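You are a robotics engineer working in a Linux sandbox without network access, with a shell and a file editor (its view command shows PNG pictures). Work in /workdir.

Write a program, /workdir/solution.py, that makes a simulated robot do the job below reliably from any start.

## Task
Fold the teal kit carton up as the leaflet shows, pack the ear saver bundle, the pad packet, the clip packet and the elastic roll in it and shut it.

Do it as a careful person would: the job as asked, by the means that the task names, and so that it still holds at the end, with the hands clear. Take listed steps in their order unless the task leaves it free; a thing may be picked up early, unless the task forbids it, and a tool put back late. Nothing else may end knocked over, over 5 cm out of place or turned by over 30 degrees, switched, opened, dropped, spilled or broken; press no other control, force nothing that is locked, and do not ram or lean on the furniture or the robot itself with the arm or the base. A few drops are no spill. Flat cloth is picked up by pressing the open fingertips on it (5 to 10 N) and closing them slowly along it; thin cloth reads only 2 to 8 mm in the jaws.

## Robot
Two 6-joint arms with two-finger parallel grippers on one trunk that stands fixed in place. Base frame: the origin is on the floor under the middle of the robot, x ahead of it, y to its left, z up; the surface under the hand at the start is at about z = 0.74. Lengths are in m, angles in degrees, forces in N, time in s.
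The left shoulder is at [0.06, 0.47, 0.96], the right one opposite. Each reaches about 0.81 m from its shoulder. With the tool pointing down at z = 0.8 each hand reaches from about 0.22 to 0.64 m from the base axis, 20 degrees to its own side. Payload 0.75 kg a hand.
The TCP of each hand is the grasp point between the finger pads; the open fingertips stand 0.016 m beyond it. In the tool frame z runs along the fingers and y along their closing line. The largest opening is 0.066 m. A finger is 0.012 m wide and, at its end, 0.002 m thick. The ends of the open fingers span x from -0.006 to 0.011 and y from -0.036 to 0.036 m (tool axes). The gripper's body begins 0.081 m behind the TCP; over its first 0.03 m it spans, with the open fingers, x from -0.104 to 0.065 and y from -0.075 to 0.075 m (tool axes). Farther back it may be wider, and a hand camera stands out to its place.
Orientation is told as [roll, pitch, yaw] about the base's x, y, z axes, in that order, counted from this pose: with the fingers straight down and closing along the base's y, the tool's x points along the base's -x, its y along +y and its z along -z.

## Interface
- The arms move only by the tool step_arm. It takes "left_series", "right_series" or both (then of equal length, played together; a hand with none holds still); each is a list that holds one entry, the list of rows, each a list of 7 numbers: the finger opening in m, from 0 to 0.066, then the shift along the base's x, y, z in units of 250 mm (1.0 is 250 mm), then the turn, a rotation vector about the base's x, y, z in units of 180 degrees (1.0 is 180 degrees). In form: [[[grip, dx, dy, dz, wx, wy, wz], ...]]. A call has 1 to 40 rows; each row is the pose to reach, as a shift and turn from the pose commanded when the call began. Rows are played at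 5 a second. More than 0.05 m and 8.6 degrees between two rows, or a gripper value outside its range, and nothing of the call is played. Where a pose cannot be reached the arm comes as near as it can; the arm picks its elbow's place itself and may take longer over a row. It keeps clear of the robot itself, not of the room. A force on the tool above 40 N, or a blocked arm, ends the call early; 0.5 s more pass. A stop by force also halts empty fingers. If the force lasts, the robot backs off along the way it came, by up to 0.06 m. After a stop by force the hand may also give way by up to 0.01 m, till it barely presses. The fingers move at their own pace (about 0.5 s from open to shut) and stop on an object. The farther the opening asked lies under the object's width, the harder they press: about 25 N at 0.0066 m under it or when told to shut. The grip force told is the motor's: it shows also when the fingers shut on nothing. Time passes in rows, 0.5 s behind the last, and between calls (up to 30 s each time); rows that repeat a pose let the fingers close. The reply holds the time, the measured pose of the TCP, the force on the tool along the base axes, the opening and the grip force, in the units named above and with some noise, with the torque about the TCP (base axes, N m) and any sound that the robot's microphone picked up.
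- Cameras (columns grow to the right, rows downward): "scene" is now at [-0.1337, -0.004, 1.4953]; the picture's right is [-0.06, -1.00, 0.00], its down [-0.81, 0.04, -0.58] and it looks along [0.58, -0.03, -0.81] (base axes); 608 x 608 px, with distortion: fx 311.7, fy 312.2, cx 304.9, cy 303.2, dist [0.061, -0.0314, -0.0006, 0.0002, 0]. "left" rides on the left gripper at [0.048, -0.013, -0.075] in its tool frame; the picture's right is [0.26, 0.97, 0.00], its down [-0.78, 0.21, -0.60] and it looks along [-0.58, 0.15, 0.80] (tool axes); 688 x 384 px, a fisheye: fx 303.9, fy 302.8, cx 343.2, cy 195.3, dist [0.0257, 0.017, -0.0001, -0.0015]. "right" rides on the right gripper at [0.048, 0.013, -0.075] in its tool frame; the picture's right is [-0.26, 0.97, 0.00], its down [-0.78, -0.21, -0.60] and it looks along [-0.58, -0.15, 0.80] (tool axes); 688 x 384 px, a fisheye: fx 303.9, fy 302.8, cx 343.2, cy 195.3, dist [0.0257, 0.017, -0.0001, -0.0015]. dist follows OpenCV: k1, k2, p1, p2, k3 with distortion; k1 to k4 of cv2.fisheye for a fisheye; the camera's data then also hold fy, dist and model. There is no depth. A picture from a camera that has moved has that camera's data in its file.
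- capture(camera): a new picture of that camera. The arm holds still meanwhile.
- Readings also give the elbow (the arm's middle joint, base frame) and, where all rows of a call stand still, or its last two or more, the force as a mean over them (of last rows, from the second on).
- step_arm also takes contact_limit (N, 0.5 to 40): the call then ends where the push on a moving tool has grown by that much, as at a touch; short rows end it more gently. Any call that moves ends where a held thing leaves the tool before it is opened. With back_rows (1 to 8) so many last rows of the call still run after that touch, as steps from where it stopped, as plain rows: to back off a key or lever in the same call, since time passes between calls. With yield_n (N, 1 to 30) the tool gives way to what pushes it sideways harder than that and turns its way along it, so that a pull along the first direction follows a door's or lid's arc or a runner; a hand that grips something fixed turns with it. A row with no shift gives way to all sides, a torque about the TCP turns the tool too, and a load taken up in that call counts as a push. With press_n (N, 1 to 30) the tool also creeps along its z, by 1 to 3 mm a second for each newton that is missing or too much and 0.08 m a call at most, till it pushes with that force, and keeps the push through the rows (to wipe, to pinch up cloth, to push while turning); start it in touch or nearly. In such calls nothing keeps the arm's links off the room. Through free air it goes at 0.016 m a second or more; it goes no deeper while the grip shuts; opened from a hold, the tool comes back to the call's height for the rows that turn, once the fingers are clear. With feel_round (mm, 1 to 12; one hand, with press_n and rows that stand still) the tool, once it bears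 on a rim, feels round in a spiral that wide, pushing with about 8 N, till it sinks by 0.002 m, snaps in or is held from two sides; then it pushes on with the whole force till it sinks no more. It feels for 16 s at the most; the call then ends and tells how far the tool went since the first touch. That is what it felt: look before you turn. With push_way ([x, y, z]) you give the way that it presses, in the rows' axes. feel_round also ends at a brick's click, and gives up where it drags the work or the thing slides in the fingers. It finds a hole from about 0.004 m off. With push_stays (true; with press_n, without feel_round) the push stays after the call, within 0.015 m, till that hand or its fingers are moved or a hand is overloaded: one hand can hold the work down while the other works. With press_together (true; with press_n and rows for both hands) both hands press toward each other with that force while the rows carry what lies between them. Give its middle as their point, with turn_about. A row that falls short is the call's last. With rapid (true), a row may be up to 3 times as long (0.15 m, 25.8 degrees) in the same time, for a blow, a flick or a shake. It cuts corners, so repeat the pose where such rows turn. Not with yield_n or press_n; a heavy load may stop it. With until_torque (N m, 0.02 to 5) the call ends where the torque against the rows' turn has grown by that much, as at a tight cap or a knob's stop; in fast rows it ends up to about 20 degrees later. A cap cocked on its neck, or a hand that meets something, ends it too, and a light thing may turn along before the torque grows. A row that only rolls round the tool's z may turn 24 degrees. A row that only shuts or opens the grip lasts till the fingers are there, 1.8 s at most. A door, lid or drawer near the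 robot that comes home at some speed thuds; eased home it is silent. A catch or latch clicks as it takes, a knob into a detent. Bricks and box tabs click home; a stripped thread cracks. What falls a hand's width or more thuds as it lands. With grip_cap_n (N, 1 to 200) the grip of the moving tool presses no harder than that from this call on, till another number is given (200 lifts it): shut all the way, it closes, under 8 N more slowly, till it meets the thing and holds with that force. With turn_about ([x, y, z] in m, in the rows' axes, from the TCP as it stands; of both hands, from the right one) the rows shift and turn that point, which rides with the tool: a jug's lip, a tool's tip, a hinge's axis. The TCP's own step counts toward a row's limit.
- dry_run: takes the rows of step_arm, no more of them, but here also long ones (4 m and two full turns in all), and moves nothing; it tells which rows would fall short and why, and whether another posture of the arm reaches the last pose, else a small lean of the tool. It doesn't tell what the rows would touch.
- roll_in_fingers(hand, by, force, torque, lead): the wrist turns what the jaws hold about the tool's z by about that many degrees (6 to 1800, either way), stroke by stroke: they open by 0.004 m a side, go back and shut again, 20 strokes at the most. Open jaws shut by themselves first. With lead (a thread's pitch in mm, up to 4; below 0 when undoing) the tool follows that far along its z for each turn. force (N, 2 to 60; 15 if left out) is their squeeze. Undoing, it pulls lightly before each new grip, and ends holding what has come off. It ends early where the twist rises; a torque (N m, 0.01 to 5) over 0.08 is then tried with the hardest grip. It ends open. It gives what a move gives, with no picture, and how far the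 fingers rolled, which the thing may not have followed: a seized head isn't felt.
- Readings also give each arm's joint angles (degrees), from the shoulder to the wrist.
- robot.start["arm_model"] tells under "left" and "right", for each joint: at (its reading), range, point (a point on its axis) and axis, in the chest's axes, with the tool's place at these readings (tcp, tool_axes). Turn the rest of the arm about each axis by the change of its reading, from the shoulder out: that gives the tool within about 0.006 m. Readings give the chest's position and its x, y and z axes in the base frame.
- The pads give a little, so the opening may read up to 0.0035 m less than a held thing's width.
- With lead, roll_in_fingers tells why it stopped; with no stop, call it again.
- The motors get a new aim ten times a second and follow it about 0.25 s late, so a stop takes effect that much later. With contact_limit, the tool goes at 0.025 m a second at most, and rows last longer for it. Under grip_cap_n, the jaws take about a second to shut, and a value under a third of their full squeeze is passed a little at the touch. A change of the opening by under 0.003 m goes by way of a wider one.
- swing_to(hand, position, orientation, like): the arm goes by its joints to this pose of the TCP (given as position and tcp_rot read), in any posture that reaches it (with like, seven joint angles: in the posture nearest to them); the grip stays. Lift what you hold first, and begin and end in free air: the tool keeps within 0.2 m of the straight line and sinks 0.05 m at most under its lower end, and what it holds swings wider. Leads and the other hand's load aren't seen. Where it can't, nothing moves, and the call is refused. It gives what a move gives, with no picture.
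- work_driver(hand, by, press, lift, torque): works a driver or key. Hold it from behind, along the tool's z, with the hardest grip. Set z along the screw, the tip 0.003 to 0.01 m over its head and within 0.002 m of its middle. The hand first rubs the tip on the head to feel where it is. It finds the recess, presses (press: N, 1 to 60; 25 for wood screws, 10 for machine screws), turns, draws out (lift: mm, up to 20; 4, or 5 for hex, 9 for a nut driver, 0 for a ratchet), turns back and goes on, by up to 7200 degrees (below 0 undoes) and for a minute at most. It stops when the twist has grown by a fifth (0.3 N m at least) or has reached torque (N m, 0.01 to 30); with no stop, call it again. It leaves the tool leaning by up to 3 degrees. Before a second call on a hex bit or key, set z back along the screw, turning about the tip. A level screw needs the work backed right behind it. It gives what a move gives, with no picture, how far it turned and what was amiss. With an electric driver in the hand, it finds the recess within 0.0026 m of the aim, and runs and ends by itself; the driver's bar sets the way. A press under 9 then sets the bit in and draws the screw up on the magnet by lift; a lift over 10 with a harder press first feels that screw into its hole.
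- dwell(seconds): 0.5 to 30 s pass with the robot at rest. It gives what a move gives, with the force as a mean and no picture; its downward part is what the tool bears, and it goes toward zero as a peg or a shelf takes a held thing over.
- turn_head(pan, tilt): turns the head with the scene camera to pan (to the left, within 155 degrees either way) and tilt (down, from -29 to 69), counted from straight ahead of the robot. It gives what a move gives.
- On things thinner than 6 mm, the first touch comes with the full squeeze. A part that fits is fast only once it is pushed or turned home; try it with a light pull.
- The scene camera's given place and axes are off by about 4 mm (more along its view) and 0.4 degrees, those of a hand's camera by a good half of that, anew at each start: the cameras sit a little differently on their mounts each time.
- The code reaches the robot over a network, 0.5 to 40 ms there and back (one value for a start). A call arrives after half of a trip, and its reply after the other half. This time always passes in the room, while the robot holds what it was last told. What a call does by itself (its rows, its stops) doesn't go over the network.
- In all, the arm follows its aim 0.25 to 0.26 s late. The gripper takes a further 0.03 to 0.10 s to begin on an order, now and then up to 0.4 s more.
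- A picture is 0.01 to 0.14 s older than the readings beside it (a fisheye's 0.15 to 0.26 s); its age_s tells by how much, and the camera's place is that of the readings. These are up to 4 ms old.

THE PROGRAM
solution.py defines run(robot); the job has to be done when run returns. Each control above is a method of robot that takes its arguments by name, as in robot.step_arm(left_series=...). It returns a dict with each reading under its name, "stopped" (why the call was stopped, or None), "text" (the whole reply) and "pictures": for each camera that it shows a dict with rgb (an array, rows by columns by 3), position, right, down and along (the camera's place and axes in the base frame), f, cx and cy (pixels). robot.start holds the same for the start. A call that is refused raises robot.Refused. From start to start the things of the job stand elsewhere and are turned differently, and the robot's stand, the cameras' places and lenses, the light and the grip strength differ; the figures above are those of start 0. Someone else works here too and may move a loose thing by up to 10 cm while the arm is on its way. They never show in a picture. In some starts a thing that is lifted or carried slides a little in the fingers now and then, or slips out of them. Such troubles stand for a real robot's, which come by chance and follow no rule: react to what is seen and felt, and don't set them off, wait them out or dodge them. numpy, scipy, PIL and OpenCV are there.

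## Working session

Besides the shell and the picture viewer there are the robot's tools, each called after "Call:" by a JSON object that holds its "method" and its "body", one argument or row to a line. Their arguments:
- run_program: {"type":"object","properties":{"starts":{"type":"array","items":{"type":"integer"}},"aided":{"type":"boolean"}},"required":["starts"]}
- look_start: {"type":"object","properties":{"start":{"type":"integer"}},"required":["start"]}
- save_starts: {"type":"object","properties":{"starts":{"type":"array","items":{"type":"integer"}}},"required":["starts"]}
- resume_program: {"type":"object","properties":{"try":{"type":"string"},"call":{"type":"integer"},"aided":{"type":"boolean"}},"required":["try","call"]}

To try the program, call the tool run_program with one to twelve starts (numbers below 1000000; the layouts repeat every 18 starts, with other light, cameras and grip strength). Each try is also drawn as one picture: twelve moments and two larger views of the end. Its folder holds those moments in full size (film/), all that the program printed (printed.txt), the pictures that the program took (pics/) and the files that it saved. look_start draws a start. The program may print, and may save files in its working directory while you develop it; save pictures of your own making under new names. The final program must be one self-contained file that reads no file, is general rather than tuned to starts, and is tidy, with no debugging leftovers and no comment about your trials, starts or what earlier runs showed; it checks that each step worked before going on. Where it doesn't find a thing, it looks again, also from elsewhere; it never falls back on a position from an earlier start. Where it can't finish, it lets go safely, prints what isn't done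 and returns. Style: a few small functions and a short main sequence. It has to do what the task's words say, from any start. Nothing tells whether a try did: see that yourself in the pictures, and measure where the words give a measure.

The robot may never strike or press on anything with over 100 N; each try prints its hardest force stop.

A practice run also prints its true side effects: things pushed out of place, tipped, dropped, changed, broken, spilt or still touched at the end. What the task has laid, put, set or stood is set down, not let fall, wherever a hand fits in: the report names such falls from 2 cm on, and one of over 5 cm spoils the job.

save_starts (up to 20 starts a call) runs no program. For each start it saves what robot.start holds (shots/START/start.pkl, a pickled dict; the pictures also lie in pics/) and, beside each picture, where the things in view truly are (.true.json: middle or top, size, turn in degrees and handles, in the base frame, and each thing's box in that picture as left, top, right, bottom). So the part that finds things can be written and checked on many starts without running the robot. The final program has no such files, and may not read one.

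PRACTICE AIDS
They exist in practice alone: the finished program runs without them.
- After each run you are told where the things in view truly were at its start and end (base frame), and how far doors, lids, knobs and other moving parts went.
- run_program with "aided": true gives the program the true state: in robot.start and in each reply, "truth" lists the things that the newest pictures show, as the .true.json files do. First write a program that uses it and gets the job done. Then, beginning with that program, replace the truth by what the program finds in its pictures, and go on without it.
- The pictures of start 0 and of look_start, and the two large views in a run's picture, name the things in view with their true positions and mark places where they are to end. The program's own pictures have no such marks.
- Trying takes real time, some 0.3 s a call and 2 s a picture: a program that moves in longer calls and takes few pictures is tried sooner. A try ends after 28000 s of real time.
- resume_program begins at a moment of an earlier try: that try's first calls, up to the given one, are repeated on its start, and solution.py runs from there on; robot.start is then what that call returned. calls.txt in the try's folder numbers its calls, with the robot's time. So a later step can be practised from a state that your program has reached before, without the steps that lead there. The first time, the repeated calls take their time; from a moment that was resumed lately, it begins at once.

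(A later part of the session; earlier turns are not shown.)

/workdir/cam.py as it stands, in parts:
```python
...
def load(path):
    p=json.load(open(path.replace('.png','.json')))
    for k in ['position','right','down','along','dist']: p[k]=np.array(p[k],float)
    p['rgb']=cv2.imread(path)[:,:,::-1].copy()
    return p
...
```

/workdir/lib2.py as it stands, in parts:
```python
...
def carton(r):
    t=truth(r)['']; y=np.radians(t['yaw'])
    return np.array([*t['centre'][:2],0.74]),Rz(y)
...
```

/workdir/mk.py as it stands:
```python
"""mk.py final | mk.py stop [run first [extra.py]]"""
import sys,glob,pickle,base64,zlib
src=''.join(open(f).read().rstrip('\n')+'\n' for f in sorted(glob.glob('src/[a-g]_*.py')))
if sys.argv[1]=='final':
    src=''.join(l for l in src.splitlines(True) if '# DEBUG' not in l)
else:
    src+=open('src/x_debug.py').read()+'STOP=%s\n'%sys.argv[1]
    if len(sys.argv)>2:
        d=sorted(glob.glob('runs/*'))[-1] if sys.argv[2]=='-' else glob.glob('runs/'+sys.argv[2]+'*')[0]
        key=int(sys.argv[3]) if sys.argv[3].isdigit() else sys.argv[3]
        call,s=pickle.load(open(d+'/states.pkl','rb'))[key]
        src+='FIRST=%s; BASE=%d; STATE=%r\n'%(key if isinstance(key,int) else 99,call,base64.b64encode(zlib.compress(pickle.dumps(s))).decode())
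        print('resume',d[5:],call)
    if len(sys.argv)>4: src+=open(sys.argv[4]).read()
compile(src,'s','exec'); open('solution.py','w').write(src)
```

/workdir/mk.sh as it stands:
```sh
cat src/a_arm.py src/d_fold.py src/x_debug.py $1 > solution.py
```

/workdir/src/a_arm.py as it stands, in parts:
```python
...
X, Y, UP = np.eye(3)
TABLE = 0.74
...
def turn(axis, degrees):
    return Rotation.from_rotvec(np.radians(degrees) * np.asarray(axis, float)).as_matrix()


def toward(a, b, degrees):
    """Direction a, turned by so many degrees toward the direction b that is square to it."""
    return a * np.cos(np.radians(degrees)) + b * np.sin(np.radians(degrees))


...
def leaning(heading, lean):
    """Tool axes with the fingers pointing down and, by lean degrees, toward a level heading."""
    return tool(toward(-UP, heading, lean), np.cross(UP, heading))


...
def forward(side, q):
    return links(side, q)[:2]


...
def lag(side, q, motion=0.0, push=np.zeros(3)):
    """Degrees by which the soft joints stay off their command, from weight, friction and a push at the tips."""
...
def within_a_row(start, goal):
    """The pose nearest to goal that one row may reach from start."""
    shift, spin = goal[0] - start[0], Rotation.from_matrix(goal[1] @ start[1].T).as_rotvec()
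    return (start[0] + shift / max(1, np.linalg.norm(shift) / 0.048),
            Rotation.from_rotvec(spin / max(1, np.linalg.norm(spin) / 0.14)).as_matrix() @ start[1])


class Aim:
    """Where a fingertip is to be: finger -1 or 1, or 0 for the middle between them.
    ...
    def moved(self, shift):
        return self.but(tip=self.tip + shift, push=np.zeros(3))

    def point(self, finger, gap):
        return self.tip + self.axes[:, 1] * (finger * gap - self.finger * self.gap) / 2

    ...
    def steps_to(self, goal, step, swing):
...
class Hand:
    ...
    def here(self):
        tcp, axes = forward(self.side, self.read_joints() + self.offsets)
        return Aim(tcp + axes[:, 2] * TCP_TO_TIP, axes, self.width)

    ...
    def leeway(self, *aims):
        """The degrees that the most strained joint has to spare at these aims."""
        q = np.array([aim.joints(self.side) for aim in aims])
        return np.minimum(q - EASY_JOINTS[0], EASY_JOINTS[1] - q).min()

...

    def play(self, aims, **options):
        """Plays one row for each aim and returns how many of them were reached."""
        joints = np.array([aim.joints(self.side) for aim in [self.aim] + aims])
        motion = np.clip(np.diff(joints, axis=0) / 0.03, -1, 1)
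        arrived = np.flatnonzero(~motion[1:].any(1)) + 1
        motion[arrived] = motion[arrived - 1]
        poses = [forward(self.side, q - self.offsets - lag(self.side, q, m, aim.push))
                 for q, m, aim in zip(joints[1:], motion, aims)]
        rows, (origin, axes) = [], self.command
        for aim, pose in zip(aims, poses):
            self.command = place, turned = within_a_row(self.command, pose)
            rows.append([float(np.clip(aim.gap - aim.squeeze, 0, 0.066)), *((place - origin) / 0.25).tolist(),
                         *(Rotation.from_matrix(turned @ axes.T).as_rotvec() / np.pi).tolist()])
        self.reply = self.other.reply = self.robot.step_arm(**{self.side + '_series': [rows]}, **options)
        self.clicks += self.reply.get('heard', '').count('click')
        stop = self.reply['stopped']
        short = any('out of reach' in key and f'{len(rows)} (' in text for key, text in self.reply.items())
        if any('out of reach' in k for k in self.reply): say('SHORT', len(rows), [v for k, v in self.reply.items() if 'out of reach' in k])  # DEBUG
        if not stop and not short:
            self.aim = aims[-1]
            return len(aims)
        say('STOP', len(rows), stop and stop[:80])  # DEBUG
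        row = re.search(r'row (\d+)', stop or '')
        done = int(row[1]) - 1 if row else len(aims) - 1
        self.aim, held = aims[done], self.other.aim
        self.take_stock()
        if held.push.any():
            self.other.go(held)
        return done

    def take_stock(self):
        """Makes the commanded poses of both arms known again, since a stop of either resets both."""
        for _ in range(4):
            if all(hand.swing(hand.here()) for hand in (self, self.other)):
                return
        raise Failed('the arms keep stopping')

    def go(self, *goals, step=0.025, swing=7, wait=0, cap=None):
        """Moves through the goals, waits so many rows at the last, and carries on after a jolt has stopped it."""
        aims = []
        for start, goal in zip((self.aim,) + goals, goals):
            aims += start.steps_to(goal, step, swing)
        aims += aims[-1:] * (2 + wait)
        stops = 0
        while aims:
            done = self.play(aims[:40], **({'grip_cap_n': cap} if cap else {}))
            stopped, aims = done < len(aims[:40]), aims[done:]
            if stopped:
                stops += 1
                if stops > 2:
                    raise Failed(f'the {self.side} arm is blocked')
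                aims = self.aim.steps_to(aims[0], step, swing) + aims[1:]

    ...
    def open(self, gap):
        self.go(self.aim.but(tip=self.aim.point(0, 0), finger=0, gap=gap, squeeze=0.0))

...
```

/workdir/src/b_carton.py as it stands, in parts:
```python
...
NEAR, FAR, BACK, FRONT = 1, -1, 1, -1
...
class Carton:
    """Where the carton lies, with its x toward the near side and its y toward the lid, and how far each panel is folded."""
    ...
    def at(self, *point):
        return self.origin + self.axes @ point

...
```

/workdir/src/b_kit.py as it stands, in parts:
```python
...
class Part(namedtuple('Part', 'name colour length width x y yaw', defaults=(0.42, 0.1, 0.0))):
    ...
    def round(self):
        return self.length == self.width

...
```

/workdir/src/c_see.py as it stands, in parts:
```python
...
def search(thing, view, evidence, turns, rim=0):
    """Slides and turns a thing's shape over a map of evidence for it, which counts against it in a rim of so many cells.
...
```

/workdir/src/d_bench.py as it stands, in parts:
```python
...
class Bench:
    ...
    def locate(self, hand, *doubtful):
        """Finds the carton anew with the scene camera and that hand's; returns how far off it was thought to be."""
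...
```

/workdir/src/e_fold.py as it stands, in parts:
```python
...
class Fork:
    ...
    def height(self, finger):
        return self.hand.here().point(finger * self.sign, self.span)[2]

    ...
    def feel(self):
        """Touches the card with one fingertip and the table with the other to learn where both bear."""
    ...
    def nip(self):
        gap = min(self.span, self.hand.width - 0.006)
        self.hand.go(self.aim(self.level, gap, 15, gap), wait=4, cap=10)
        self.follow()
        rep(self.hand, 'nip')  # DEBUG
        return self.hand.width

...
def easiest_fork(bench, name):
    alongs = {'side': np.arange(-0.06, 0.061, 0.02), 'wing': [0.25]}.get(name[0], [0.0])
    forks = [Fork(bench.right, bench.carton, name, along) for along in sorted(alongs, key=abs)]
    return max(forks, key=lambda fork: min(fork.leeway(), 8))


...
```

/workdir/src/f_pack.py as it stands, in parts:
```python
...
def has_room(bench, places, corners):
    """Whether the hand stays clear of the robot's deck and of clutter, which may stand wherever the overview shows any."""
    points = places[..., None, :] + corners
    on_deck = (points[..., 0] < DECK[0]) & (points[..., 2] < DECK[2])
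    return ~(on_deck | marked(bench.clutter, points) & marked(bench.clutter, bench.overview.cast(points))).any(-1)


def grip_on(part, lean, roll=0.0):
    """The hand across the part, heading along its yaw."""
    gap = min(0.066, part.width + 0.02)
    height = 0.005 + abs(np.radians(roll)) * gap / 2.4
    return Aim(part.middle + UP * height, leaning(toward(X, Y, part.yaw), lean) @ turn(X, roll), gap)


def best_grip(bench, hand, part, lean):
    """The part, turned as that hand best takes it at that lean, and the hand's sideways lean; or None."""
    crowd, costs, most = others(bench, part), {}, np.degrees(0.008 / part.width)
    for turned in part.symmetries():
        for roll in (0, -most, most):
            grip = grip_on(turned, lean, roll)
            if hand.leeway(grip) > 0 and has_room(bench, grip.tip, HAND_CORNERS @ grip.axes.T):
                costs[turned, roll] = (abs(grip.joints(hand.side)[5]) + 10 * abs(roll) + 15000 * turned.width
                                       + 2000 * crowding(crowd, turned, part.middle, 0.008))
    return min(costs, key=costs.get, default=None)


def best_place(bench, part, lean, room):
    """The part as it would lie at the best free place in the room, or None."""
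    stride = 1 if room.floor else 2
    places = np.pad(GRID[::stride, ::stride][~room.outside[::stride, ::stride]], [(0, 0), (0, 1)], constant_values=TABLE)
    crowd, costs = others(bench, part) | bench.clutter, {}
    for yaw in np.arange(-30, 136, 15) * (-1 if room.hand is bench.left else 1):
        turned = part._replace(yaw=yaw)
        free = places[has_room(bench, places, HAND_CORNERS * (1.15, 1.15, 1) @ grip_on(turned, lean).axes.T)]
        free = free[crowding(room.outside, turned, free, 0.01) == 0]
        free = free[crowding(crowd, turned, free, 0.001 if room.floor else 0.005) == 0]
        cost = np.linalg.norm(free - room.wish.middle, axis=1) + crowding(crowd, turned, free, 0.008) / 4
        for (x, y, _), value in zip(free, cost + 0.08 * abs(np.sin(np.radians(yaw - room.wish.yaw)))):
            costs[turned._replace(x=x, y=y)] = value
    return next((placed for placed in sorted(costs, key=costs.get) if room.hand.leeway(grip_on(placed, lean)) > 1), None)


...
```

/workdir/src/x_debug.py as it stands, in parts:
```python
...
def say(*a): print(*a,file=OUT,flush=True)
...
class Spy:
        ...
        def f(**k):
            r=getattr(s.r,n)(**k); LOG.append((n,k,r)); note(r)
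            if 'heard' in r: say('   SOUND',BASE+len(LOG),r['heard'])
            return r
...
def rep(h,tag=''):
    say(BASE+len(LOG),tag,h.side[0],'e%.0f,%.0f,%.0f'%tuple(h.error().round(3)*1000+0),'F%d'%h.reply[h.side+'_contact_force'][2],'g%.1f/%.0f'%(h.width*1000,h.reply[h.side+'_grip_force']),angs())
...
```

Call:
{"method": "run_program", "body": {
  "starts": [108],
  "aided": true
}}

```text
start 108: the program ran to its end; ended at 334 s after 167 calls; force stops 1, the hardest at 40 N; side effects: none; picture: runs/054_start108/film.png
truly, at the start (base frame, m): teal kit carton middle [0.444, -0.228, 0.741], turned 170.0 degrees; ear saver bundle middle [0.297, 0.033, 0.75], turned 141.0 degrees; teal kit carton inside top [0.444, -0.23, 0.743], turned 170.0 degrees; pad packet middle [0.518, 0.07, 0.751], turned 31.0 degrees; clip packet middle [0.508, 0.167, 0.751], turned -26.0 degrees; elastic roll middle [0.254, 0.193, 0.75], turned -111.0 degrees; wide pad middle [0.245, 0.28, 0.749], turned -85.0 degrees; shield visor middle [0.499, 0.39, 0.82], turned -93.0 degrees; chin guard middle [0.391, 0.39, 0.747], turned -88.0 degrees; wide pad middle [0.245, 0.35, 0.749], turned -88.0 degrees; teal kit carton inner wall middle [0.478, -0.044, 0.741], turned to 0.0 degrees (shut 90.0, open 0.0); teal kit carton right side middle [0.323, -0.206, 0.741], turned to 0.0 degrees (shut 90.0, open 0.0); teal kit carton right front ear middle [0.346, -0.081, 0.741], turned to -0.0 degrees (shut 90.0, open 0.0); teal kit carton wall top middle [0.472, -0.073, 0.741], turned to -0.0 degrees (shut 90.0, open 0.0); temple pad middle [0.3, 0.415, 0.749], turned -86.0 degrees; teal kit carton front wall middle [0.467, -0.102, 0.741], turned to -0.0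 degrees (shut 90.0, open 0.0)
truly, at the end (base frame, m): teal kit carton middle [0.375, -0.125, 0.741], turned -180.0 degrees; ear saver bundle middle [0.31, 0.185, 0.75], turned 91.0 degrees; teal kit carton inside top [0.375, -0.127, 0.743], turned -180.0 degrees; pad packet middle [0.443, 0.189, 0.751], turned -90.0 degrees; clip packet middle [0.508, 0.167, 0.751], turned -26.0 degrees; elastic roll middle [0.254, 0.193, 0.75], turned -111.0 degrees; teal kit carton right side middle [0.277, -0.125, 0.768], turned to 86.4 degrees (shut 90.0, open 0.0); teal kit carton right back ear middle [0.278, -0.253, 0.768], turned to 0.3 degrees (shut 90.0, open 0.0); wide pad middle [0.245, 0.28, 0.749], turned -85.0 degrees; teal kit carton right front ear middle [0.278, 0.002, 0.768], turned to 1.9 degrees (shut 90.0, open 0.0); teal kit carton inner wall middle [0.374, 0.063, 0.742], turned to -0.0 degrees (shut 90.0, open 0.0); teal kit carton back wall middle [0.376, -0.253, 0.741], turned to 0.0 degrees (shut 90.0, open 0.0); teal kit carton wall top middle [0.375, 0.033, 0.742], turned to -0.1 degrees (shut 90.0, open 0.0); wide pad middle [0.245, 0.35, 0.749], turned -88.0 degrees; teal kit carton front wall middle [0.375, 0.003, 0.742], turned to 0.1 degrees (shut 90.0, open 0.0); teal kit carton left back ear middle [0.446, -0.221, 0.771], turned to 93.9 degrees (shut 90.0, open 0.0)
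truly, parts that move: teal kit carton inner wall turns from 90 (shut) to 0 (open) degrees: 0 at the start, -0.1 to 0 on the way, -0 at the end; teal kit carton right side turns from 90 (shut) to 0 (open) degrees: 0 at the start, 0 to 148.1 on the way, 86.4 at the end; teal kit carton right front ear turns from 90 (shut) to 0 (open) degrees: -0 at the start, -27.8 to 1.9 on the way, 1.9 at the end; teal kit carton wall top turns from 90 (shut) to 0 (open) degrees: -0 at the start, -0.1 to -0 on the way, -0.1 at the end; teal kit carton front wall turns from 90 (shut) to 0 (open) degrees: -0 at the start, -0 to 0.6 on the way, 0.1 at the end; teal kit carton right lid wing turns from 90 (shut) to 0 (open) degrees: 0 at the start, 0 to 0.4 on the way, 0.4 at the end; teal kit carton right back ear turns from 90 (shut) to 0 (open) degrees: 0 at the start, -27.9 to 0.3 on the way, 0.3 at the end; teal kit carton left front ear turns from 90 (shut) to 0 (open) degrees: -0 at the start, -18.6 to 172 on the way, 96.2 at the end
```

```bash
cd /workdir; cat $(ls -d runs/*|tail -1)/out.txt
```

```text
cal [0.4 1.7 1.3 1.3 1.1 1.3 2.1 2.7 1.6 2.2 3.6 2.  1.6] [-1.  -0.1  0.   0.7 -1.   1. ] [-1.4 -0.3  0.6  2.3  1.9 -3. ]
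== mark 1 call 33 t 49.6 C444,-228,741/170/0
   ear  295,32/-38 s0.53 err -2,-1/1 z10
   pad  520,68/32 s0.48 err 2,-3/1 z11
   clip 510,165/-24 s0.52 err 2,-2/2 z11
   elas 255,192/0 s0.58 err 1,-1/0 z10
== mark 2 call 39 t 51.2 
move pad packet left yaw 32 roll 10 lean 0 to 0.440 0.185 -90
   pad  515,65/30 s0.54 err -3,-5/-1 z11
42 at part l e1,0,3 F0 g66.0/0 
44 carried l e1,0,-1 F-1 g47.8/14 
   pad  442,185/-90 s0.51 err -1,-4/0 z11
move ear saver bundle left yaw -38 roll 0 lean 0 to 0.310 0.180 -90
   ear  298,30/-40 s0.52 err 1,-3/-1 z10
51 at part l e0,1,0 F0 g43.9/0 
53 carried l e0,-1,-1 F-1 g23.1/17 
   ear  310,180/-90 s0.50 err 0,-5/-1 z10
== mark 3 call 59 t 91.9 
62 see 438,-231/168.9 err -6,-3/-1.1
66 table 0.5 card 2.8 level -3.0 r e-2,-1,0 F12 g65.8/0 
67 nip r e-3,-1,0 F17 g57.5/9 
68 top r e0,1,-1 F10 g49.4/12 rs=47 C468,-230,741/170/0
70 nip r e-1,-1,1 F11 g46.5/9 rs=17 C462,-231,741/170/0
71 top r e2,-2,1 F14 g45.5/12 rs=65 
73 nip r e0,-1,0 F11 g41.6/9 rs=30 C457,-230,741/170/0
74 top r e2,-1,1 F14 g39.3/11 rs=80 
76 face r e-3,1,1 F11 g2.1/34 rs=131 C452,-228,741/171/0
78 carried r e5,0,3 F2 g1.8/33 rs=89 C389,-160,741/178/0
82 over r e-4,1,4 F17 g17.7/7 rs=148 rfe=-28 rbe=-28 C389,-157,741/178/0
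STOP 20 stopped in row 3 (right hand): the force on the tool passed its limit at 40 N (t
87 rest r e0,0,-1 F-2 g60.3/0 rs=86 rfe=-12 rbe=-12 C393,-158,741/178/0
90 see 388,-160/177.4 err -5,-2/-0.6 rbe=-1(-12) rfe=0(-12)
94 table -0.1 card 2.5 level -3.0 r e-1,-1,0 F11 g66.0/0 
95 nip r e0,-2,0 F8 g57.2/9 
96 top r e-5,-2,-4 F10 g42.4/0 C366,-158,741/178/0
98 nip r e-1,-2,0 F10 g49.7/8 
99 top r e-4,-2,-4 F11 g35.1/0 ls=4 C368,-160,741/178/0
101 nip r e1,-2,0 F11 g49.9/9 C365,-160,742/178/0
102 top r e-3,-1,1 F15 g49.4/13 ls=52 
104 face r e9,0,20 F30 g37.4/23 ls=77 C362,-161,741/178/0
107 rest r e1,0,0 F-1 g36.4/0 ls=39 C355,-157,741/178/0
110 see 350,-158/177.5 err -5,-1/-0.5 ls=1(39) rbe=-1(-12) rfe=-0(-12)
113 see 344,-158/177.5 err -11,-1/-0.5 ls=-0(39) rbe=-3(-12) rfe=-1(-12)
117 table 0.1 card 2.8 level -2.5 r e-2,-1,0 F12 g65.8/0 
118 nip r e-5,0,0 F16 g47.8/7 ls=44 C358,-157,741/178/0
119 top r e-4,0,-4 F7 g33.0/0 ls=98 C354,-158,741/178/0
121 nip r e-4,-2,0 F12 g28.1/5 ls=55 C351,-158,741/179/0
122 top r e-4,-1,-4 F11 g13.5/2 ls=116 C353,-157,741/179/0
STOP 12 stopped in row 4 (right hand): the held thing left the tool; the commanded pose 
128 face r e2,-2,1 F8 g2.1/25 ls=130 C355,-158,741/178/0
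130 carried r e0,-1,2 F0 g2.1/24 ls=90 C384,-128,742/180/0
134 over r e6,-1,7 F12 g18.2/6 lfe=-19 lbe=-19 ls=145 C381,-128,741/180/0
136 rest r e-1,-1,-1 F-3 g60.3/0 lfe=-6 lbe=-6 ls=84 C377,-129,741/181/0
== mark 4 call 137 t 261.6 
140 see 372,-133/179.9 err -5,-4/-1.1 rs=86(85) ls=84(84) rbe=-5(-12) rfe=-2(-12)
143 hold l e0,2,0 F14 g0.0/0 
145 see 372,-133/180.0 err -5,-4/-1.0 rfe=-4(-12)
146 ear over r e0,-1,0 F-1 g6.5/9 lbe=172 
147 ear rest r e0,0,-2 F-2 g62.1/0 lbe=94 ls=82 
SHORT 30 ["row 12 (row 12: the arm would meet the robot's body; short by 0.015 m and 1.0 degrees)"]
148 ear over r e-27,-67,15 F5 g0.0/1 
149 ear rest r e-31,-67,11 F-2 g61.6/0 rbe=0 
153 hold r e-36,-73,0 F2 g0.0/11 C372,-122,741/181/0
155 see 367,-122/180.3 err -5,-0/-0.7 rbe=92(0)
156 ear over l e0,-1,0 F-1 g6.2/8 lfe=172 ls=87 
157 ear rest l e-1,-1,-2 F-3 g61.9/0 lfe=96 ls=84 
SHORT 30 ["row 12 (row 12: the arm would meet the robot's body; short by 0.007 m and 0.0 degrees)"]
158 ear over l e-27,66,9 F7 g0.0/8 
159 ear rest l e-28,67,1 F0 g61.6/0 rfe=2 C372,-124,741/181/0
== mark 5 call 161 t 321.5 
165 see 367,-127/180.0 err -4,-2/-1.0 rbe=92(0) rfe=92(2)
FAILED the side wall is not in the fingers
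```

```bash
cd /workdir; python3 - <<'E'
import pickle
s,L=pickle.load(open('runs/054_start108/log.pkl','rb'))
n,k,r=L[147]; print({a:b for a,b in r.items() if not a.startswith(('left','right_','chest','head','text','truth','pictures'))}, L[146][2]['clock'])
s,L=pickle.load(open('runs/037_start7/log.pkl','rb'))
n,k,r=L[23]; print({a:b for a,b in r.items() if not a.startswith(('left','right_','chest','head','text','truth','pictures'))}, L[22][2]['clock'])
E
cat > ex.py <<'E'
def EXTRA(b):
    h=b.left; h.offsets=np.zeros(6); h.take_stock(); h.go(Aim([0.33,0.1,0.88],leaning(-Y,0),0.066))
    o,A=h.command
    first=True
    for head,lean,roll,gap in [(-90,0,0,.066),(-90,0,0,.02),(-90,35,0,0),(-90,35,15,0),(-90,35,-15,0),(-90,20,0,0),(-90,0,10,.066),(-90,0,-10,.066),(-90,0,19,.044),(0,0,0,.066),(0,-12,0,.066),(0,12,0,.066),(-45,0,0,.066),(-135,0,0,.066)]:
        out=[]
        for z in (0.006,0.02,0.04):
            ax=leaning(toward(X,Y,head),lean)@turn(X,roll); xs=np.linspace(0.316,0.16,40)
            rows=[[gap,*((np.array([x,0.1,TABLE+z])-ax[:,2]*0.016-o)/0.25).tolist(),*(Rotation.from_matrix(ax@A.T).as_rotvec()/np.pi).tolist()] for x in xs]
            r=b.robot.dry_run(left_series=[rows]); t=r['text']
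            if first: say(list(r),t[:900]); first=False
            m=re.search(r'row (\d+): the arm would meet',t)
            out.append(round(float(xs[int(m[1])-1]),3) if m else t[:60])
        say(head,lean,roll,gap,out)
E
python3 mk.py 0 054 2 ex.py
```

```text
{'stopped': None, 'clock': 286.3, 'right hand out of reach, approached as far as the arm can': "row 12 (row 12: the arm would meet the robot's body; short by 0.015 m and 1.0 degrees)", "right joints allow a turn about the tool's z of": [140.0, 0.0], 'stops so far': '1, the hardest at 40 N'} 283.2
{'stopped': None, 'clock': 328.6, 'right hand out of reach, approached as far as the arm can': "row 1 (row 1: the arm can't take that pose from this posture; short by 0.008 m and 6.0 degrees)", "right joints allow a turn about the tool's z of": [160.0, -200.0], 'stops so far': '1, the hardest at 40 N'} 327.9
resume 054_start108 39
```

Call:
{"method": "resume_program", "body": {
  "try": "054_start108",
  "call": 39,
  "aided": true
}}

```text
start 108: the program ran to its end; ended at 59 s after 47 calls; force stops 0; side effects: none; picture: runs/055_start108/film.png
truly, at the start (base frame, m): teal kit carton middle [0.444, -0.228, 0.741], turned 170.0 degrees; ear saver bundle middle [0.297, 0.033, 0.75], turned 141.0 degrees; teal kit carton inside top [0.444, -0.23, 0.743], turned 170.0 degrees; pad packet middle [0.518, 0.07, 0.751], turned 31.0 degrees; clip packet middle [0.508, 0.167, 0.751], turned -26.0 degrees; elastic roll middle [0.254, 0.193, 0.75], turned -111.0 degrees; wide pad middle [0.245, 0.28, 0.749], turned -85.0 degrees; shield visor middle [0.499, 0.39, 0.82], turned -93.0 degrees; chin guard middle [0.391, 0.39, 0.747], turned -88.0 degrees; wide pad middle [0.245,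 0.35, 0.749], turned -88.0 degrees; teal kit carton inner wall middle [0.478, -0.044, 0.741], turned to 0.0 degrees (shut 90.0, open 0.0); teal kit carton right side middle [0.323, -0.206, 0.741], turned to 0.0 degrees (shut 90.0, open 0.0); teal kit carton right front ear middle [0.346, -0.081, 0.741], turned to -0.0 degrees (shut 90.0, open 0.0); teal kit carton wall top middle [0.472, -0.073, 0.741], turned to -0.0 degrees (shut 90.0, open 0.0); temple pad middle [0.3, 0.415, 0.749], turned -86.0 degrees; teal kit carton front wall middle [0.467, -0.102, 0.741], turned to -0.0 degrees (shut 90.0, open 0.0)
truly, at the end (base frame, m): teal kit carton middle [0.444, -0.228, 0.741], turned 170.0 degrees; ear saver bundle middle [0.297, 0.033, 0.75], turned 141.0 degrees; teal kit carton inside top [0.444, -0.23, 0.743], turned 170.0 degrees; pad packet middle [0.518, 0.07, 0.751], turned 31.0 degrees; clip packet middle [0.508, 0.167, 0.751], turned -26.0 degrees; elastic roll middle [0.254, 0.193, 0.75], turned -111.0 degrees; teal kit carton right lid wing middle [0.287, -0.459, 0.741], turned to 0.0 degrees (shut 90.0, open 0.0); teal kit carton right back ear middle [0.3, -0.332, 0.741], turned to 0.0 degrees (shut 90.0, open 0.0); teal kit carton right front ear middle [0.346, -0.081, 0.741], turned to -0.0 degrees (shut 90.0, open 0.0); wide pad middle [0.245, 0.28, 0.749], turned -85.0 degrees; teal kit carton lid middle [0.399, -0.475, 0.741], turned to 0.0 degrees (shut 90.0, open 0.0); teal kit carton inner wall middle [0.478, -0.044, 0.741], turned to 0.0 degrees (shut 90.0, open 0.0); teal kit carton back wall middle [0.421, -0.355, 0.741], turned to -0.0 degrees (shut 90.0, open 0.0); teal kit carton wall top middle [0.472, -0.073, 0.741], turned to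 -0.0 degrees (shut 90.0, open 0.0); teal kit carton front wall middle [0.467, -0.102, 0.741], turned to -0.0 degrees (shut 90.0, open 0.0); teal kit carton right side middle [0.323, -0.206, 0.741], turned to 0.0 degrees (shut 90.0, open 0.0)
truly, parts that move: teal kit carton inner wall turns from 90 (shut) to 0 (open) degrees: 0 at the start, 0 to 0 on the way, 0 at the end; teal kit carton right side turns from 90 (shut) to 0 (open) degrees: 0 at the start, 0 to 0 on the way, 0 at the end; teal kit carton right front ear turns from 90 (shut) to 0 (open) degrees: -0 at the start, -0 to -0 on the way, -0 at the end; teal kit carton wall top turns from 90 (shut) to 0 (open) degrees: -0 at the start, -0 to -0 on the way, -0 at the end; teal kit carton front wall turns from 90 (shut) to 0 (open) degrees: -0 at the start, -0 to -0 on the way, -0 at the end; teal kit carton right lid wing turns from 90 (shut) to 0 (open) degrees: 0 at the start, 0 to 0 on the way, 0 at the end; teal kit carton right back ear turns from 90 (shut) to 0 (open) degrees: 0 at the start, 0 to 0 on the way, 0 at the end; teal kit carton left front ear turns from 90 (shut) to 0 (open) degrees: -0 at the start, -0 to -0 on the way, -0 at the end
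```

```bash
cd /workdir; cat $(ls -d runs/*|tail -1)/out.txt
```

```text
['stopped', 'text', 'left hand would fall short', 'truth', 'pictures'] left hand would fall short: row 18, 19, 20, 21, 22, 23, 24, 25, 26, 27, 28, 29, 30, 31, 32, 33, 34, 35, 36, 37, 38, 39, 40 (row 18: the arm would meet the robot's body; short by 0.004 m and 0.0 degrees; no clear posture reaches the last pose from here)
-90 0 0 0.066 [0.248, 0.232, 0.232]
-90 0 0 0.02 [0.248, 0.232, 0.232]
-90 35 0 0 [0.248, 0.248, 0.232]
-90 35 15 0 [0.22, 0.216, 0.216]
-90 35 -15 0 ['left hand would fall short: row 1, 2, 3, 4, 5, 6, 7, 8, 9, 1', 'left hand would fall short: row 1, 2, 3, 4, 6, 7, 8, 9, 10, ', 'left hand would fall short: row 1, 2, 3, 4, 12, 13, 14, 15, ']
-90 20 0 0 [0.248, 0.232, 0.232]
-90 0 10 0.066 [0.22, 0.22, 0.22]
-90 0 -10 0.066 [0.264, 0.26, 0.244]
-90 0 19 0.044 [0.212, 0.212, 0.208]
0 0 0 0.066 [0.232, 0.2, 0.192]
0 -12 0 0.066 [0.188, 0.188, 0.184]
0 12 0 0.066 [0.256, 0.248, 0.212]
-45 0 0 0.066 [0.236, 0.236, 0.228]
-135 0 0 0.066 [0.236, 0.236, 0.228]
```

```bash
cd /workdir; python3 - <<'E'
s=open('src/a_arm.py').read()
a=s.index('    def play('); b=s.index('    def take_stock(')
s=s[:a]+'''    def row(self, pose, gap):
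        origin, axes = self.command
        return [float(np.clip(gap, 0, 0.066)), *((pose[0] - origin) / 0.25).tolist(),
                *(Rotation.from_matrix(pose[1] @ axes.T).as_rotvec() / np.pi).tolist()]

    def can_reach(self, aim):
        """Whether the joints have leeway at the aim and the robot lets the hand come down on it."""
        if self.leeway(aim) < 0:
            return False
        joints = [aim.moved(UP * height).joints(self.side) - self.offsets for height in (0.075, 0)]
        reply = self.robot.dry_run(**{self.side + '_series': [[self.row(forward(self.side, q), aim.gap) for q in joints]]})
        return 'fall short' not in reply['text']

    def play(self, aims, **options):
        """Plays one row for each aim and returns how many of them are done with."""
        joints = np.array([aim.joints(self.side) for aim in [self.aim] + aims])
        motion = np.clip(np.diff(joints, axis=0) / 0.03, -1, 1)
        arrived = np.flatnonzero(~motion[1:].any(1)) + 1
        motion[arrived] = motion[arrived - 1]
        rows, pose = [], self.command
        for q, moving, aim in zip(joints[1:], motion, aims):
            pose = within_a_row(pose, forward(self.side, q - self.offsets - lag(self.side, q, moving, aim.push)))
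            rows.append(self.row(pose, aim.gap - aim.squeeze))
        self.reply = self.other.reply = self.robot.step_arm(**{self.side + '_series': [rows]}, **options)
        self.clicks += self.reply.get('heard', '').count('click')
        short = next((text for key, text in self.reply.items() if 'out of reach' in key), None)
        if not self.reply['stopped'] and not short:
            self.aim, self.command = aims[-1], pose
            return len(aims)
        say('STOP', len(rows), (self.reply['stopped'] or short)[:80])  # DEBUG
        row = re.search(r'row (\\d+)', self.reply['stopped'] or short)
        last = min(int(row[1]), len(aims)) if row else len(aims)
        self.aim, held = aims[last - 1], self.other.aim
        self.take_stock()
        if held.push.any():
            self.other.go(held)
        return last if short else last - 1

'''+s[b:]
s=s.replace("if stops > 2:","if stops > 4:")
open('src/a_arm.py','w').write(s)
s=open('src/f_pack.py').read()
s=s.replace("for roll in (0, -most, most):","for roll in np.array([0, -1, 1, -1.5, 1.5]) * most:")
s=s.replace("if hand.leeway(grip) > 0 and has_room(","if has_room(")
s=s.replace("    return min(costs, key=costs.get, default=None)","    return next(((turned, roll) for turned, roll in sorted(costs, key=costs.get) if hand.can_reach(grip_on(turned, lean, roll))), None)")
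s=s.replace("room.hand.leeway(grip_on(placed, lean)) > 1","room.hand.can_reach(grip_on(placed, lean))")
open('src/f_pack.py','w').write(s)
E
cat > ex.py <<'E'
def hs(f,tag): rep(f.hand,'%s pin %.1f out %.1f in %.1f'%(tag,(f.height(-1)-.74)*1e3,(f.hand.here().point(f.sign,f.hand.width)[2]-.74)*1e3,-(f.hand.here().point(-f.sign,f.hand.width)-f.ref-TRUE['']['centre'])@f.out*1e3))
def EXTRA(b):
    h=b.right; b.carton=Carton(.388,-.16,177.4,{('side',1):86}); b.locate(h); f=easiest_fork(b,('side',FAR)); f.ref=b.carton.at(*f.crease_point)-TRUE['']['centre']
    f.feel(); hs(f,'felt'); gap=f.nip(); hs(f,'nip')
    for roll in (0, 0, 0, 2, 4.5, 7, 10, 13, 16, 20):
        f.pin-=f.out*.0022; h.play(h.aim.steps_to(f.aim(f.level+roll,gap,21,.008,7),.025,7),grip_cap_n=14); hs(f,'roll %g'%roll)
E
python3 mk.py 0 054 3 ex.py
```

```text
resume 054_start108 59
```

Call:
{"method": "resume_program", "body": {
  "try": "054_start108",
  "call": 88,
  "aided": true
}}

```text
start 108: the program ran to its end; ended at 179 s after 19 calls; force stops 1, the hardest at 40 N; side effects: kit box is still touched; picture: runs/056_start108/film.png
truly, at the start (base frame, m): teal kit carton middle [0.444, -0.228, 0.741], turned 170.0 degrees; ear saver bundle middle [0.297, 0.033, 0.75], turned 141.0 degrees; teal kit carton inside top [0.444, -0.23, 0.743], turned 170.0 degrees; pad packet middle [0.518, 0.07, 0.751], turned 31.0 degrees; clip packet middle [0.508, 0.167, 0.751], turned -26.0 degrees; elastic roll middle [0.254, 0.193, 0.75], turned -111.0 degrees; wide pad middle [0.245, 0.28, 0.749], turned -85.0 degrees; shield visor middle [0.499, 0.39, 0.82], turned -93.0 degrees; chin guard middle [0.391, 0.39, 0.747], turned -88.0 degrees; wide pad middle [0.245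, 0.35, 0.749], turned -88.0 degrees; teal kit carton inner wall middle [0.478, -0.044, 0.741], turned to 0.0 degrees (shut 90.0, open 0.0); teal kit carton right side middle [0.323, -0.206, 0.741], turned to 0.0 degrees (shut 90.0, open 0.0); teal kit carton right front ear middle [0.346, -0.081, 0.741], turned to -0.0 degrees (shut 90.0, open 0.0); teal kit carton wall top middle [0.472, -0.073, 0.741], turned to -0.0 degrees (shut 90.0, open 0.0); temple pad middle [0.3, 0.415, 0.749], turned -86.0 degrees; teal kit carton front wall middle [0.467, -0.102, 0.741], turned to -0.0 degrees (shut 90.0, open 0.0)
truly, at the end (base frame, m): teal kit carton middle [0.363, -0.159, 0.741], turned 178.0 degrees; ear saver bundle middle [0.31, 0.185, 0.75], turned 91.0 degrees; teal kit carton inside top [0.363, -0.16, 0.743], turned 178.0 degrees; pad packet middle [0.443, 0.189, 0.751], turned -90.0 degrees; clip packet middle [0.508, 0.167, 0.751], turned -26.0 degrees; elastic roll middle [0.254, 0.193, 0.75], turned -111.0 degrees; teal kit carton left side middle [0.486, -0.163, 0.742], turned to 0.1 degrees (shut 90.0, open 0.0); teal kit carton left back ear middle [0.481, -0.291, 0.742], turned to 0.3 degrees (shut 90.0, open 0.0); teal kit carton left front ear middle [0.491, -0.036, 0.742], turned to 0.5 degrees (shut 90.0, open 0.0); teal kit carton back wall middle [0.358, -0.287, 0.741], turned to 0.0 degrees (shut 90.0, open 0.0); teal kit carton front wall middle [0.368, -0.031, 0.742], turned to 0.0 degrees (shut 90.0, open 0.0); teal kit carton wall top middle [0.369, -0.001, 0.742], turned to -0.0 degrees (shut 90.0, open 0.0); teal kit carton right side middle [0.265, -0.155, 0.768], turned to 85.6 degrees (shut 90.0, open 0.0); temple pad middle [0.3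, 0.415, 0.749], turned -86.0 degrees; teal kit carton inner wall middle [0.37, 0.029, 0.742], turned to -0.0 degrees (shut 90.0, open 0.0); wide pad middle [0.245, 0.42, 0.749], turned -94.0 degrees
truly, parts that move: teal kit carton inner wall turns from 90 (shut) to 0 (open) degrees: 0 at the start, 0 to 0 on the way, -0 at the end; teal kit carton right side turns from 90 (shut) to 0 (open) degrees: 0 at the start, 0 to 148.1 on the way, 85.6 at the end; teal kit carton right front ear turns from 90 (shut) to 0 (open) degrees: -0 at the start, -27.8 to -0 on the way, -12 at the end; teal kit carton wall top turns from 90 (shut) to 0 (open) degrees: -0 at the start, -0.1 to -0 on the way, -0 at the end; teal kit carton front wall turns from 90 (shut) to 0 (open) degrees: -0 at the start, -0 to 0.3 on the way, 0 at the end; teal kit carton right lid wing turns from 90 (shut) to 0 (open) degrees: 0 at the start, 0 to 0 on the way, 0 at the end; teal kit carton right back ear turns from 90 (shut) to 0 (open) degrees: 0 at the start, -27.9 to 0.1 on the way, -12.2 at the end; teal kit carton left front ear turns from 90 (shut) to 0 (open) degrees: -0 at the start, -0 to 0.5 on the way, 0.5 at the end
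```

```bash
cd /workdir; cat $(ls -d runs/*|tail -1)/out.txt
```

```text
63 see 388,-160/177.4 err -5,-2/-0.6
67 table 0.1 card 2.4 level -2.8 r e-2,-1,0 F13 g66.0/0 rs=86 C394,-158,741/178/0
67 felt pin 2.5 out 1.0 in 9.4 r e-2,-1,0 F13 g66.0/0 
68 nip r e0,-2,0 F10 g58.5/8 
68 nip pin 2.5 out -0.3 in 7.3 r e0,-2,0 F10 g58.5/8 
69 roll 0 pin 2.8 out -0.3 in -0.1 r e-4,-2,0 F9 g51.7/5 C384,-159,741/178/0
70 roll 0 pin 2.7 out -0.4 in -0.7 r e-4,-2,0 F10 g51.5/4 C381,-159,741/178/0
71 roll 0 pin 2.6 out -0.3 in -0.2 r e-4,-3,0 F11 g51.2/3 
72 roll 2 pin 2.5 out 0.7 in -0.5 r e-6,-2,0 F12 g51.2/3 C375,-159,741/178/0
73 roll 4.5 pin 2.4 out 3.0 in -0.5 r e-7,-2,0 F12 g51.2/4 ls=3 C372,-159,741/178/0
74 roll 7 pin 2.4 out 5.4 in -0.6 r e-8,-2,0 F13 g51.2/3 ls=6 C369,-159,741/178/0
75 roll 10 pin 1.9 out 8.0 in -0.0 r e-7,-3,0 F13 g51.0/3 ls=9 
76 roll 13 pin 1.6 out 10.1 in -0.0 r e-8,-3,-1 F13 g49.1/0 ls=0 C366,-159,741/178/0
77 roll 16 pin 1.6 out 13.1 in 0.2 r e-7,-3,-1 F12 g48.9/0 
78 roll 20 pin 1.4 out 16.7 in -0.0 r e-6,-3,-1 F12 g48.6/0 C363,-159,741/178/0
```

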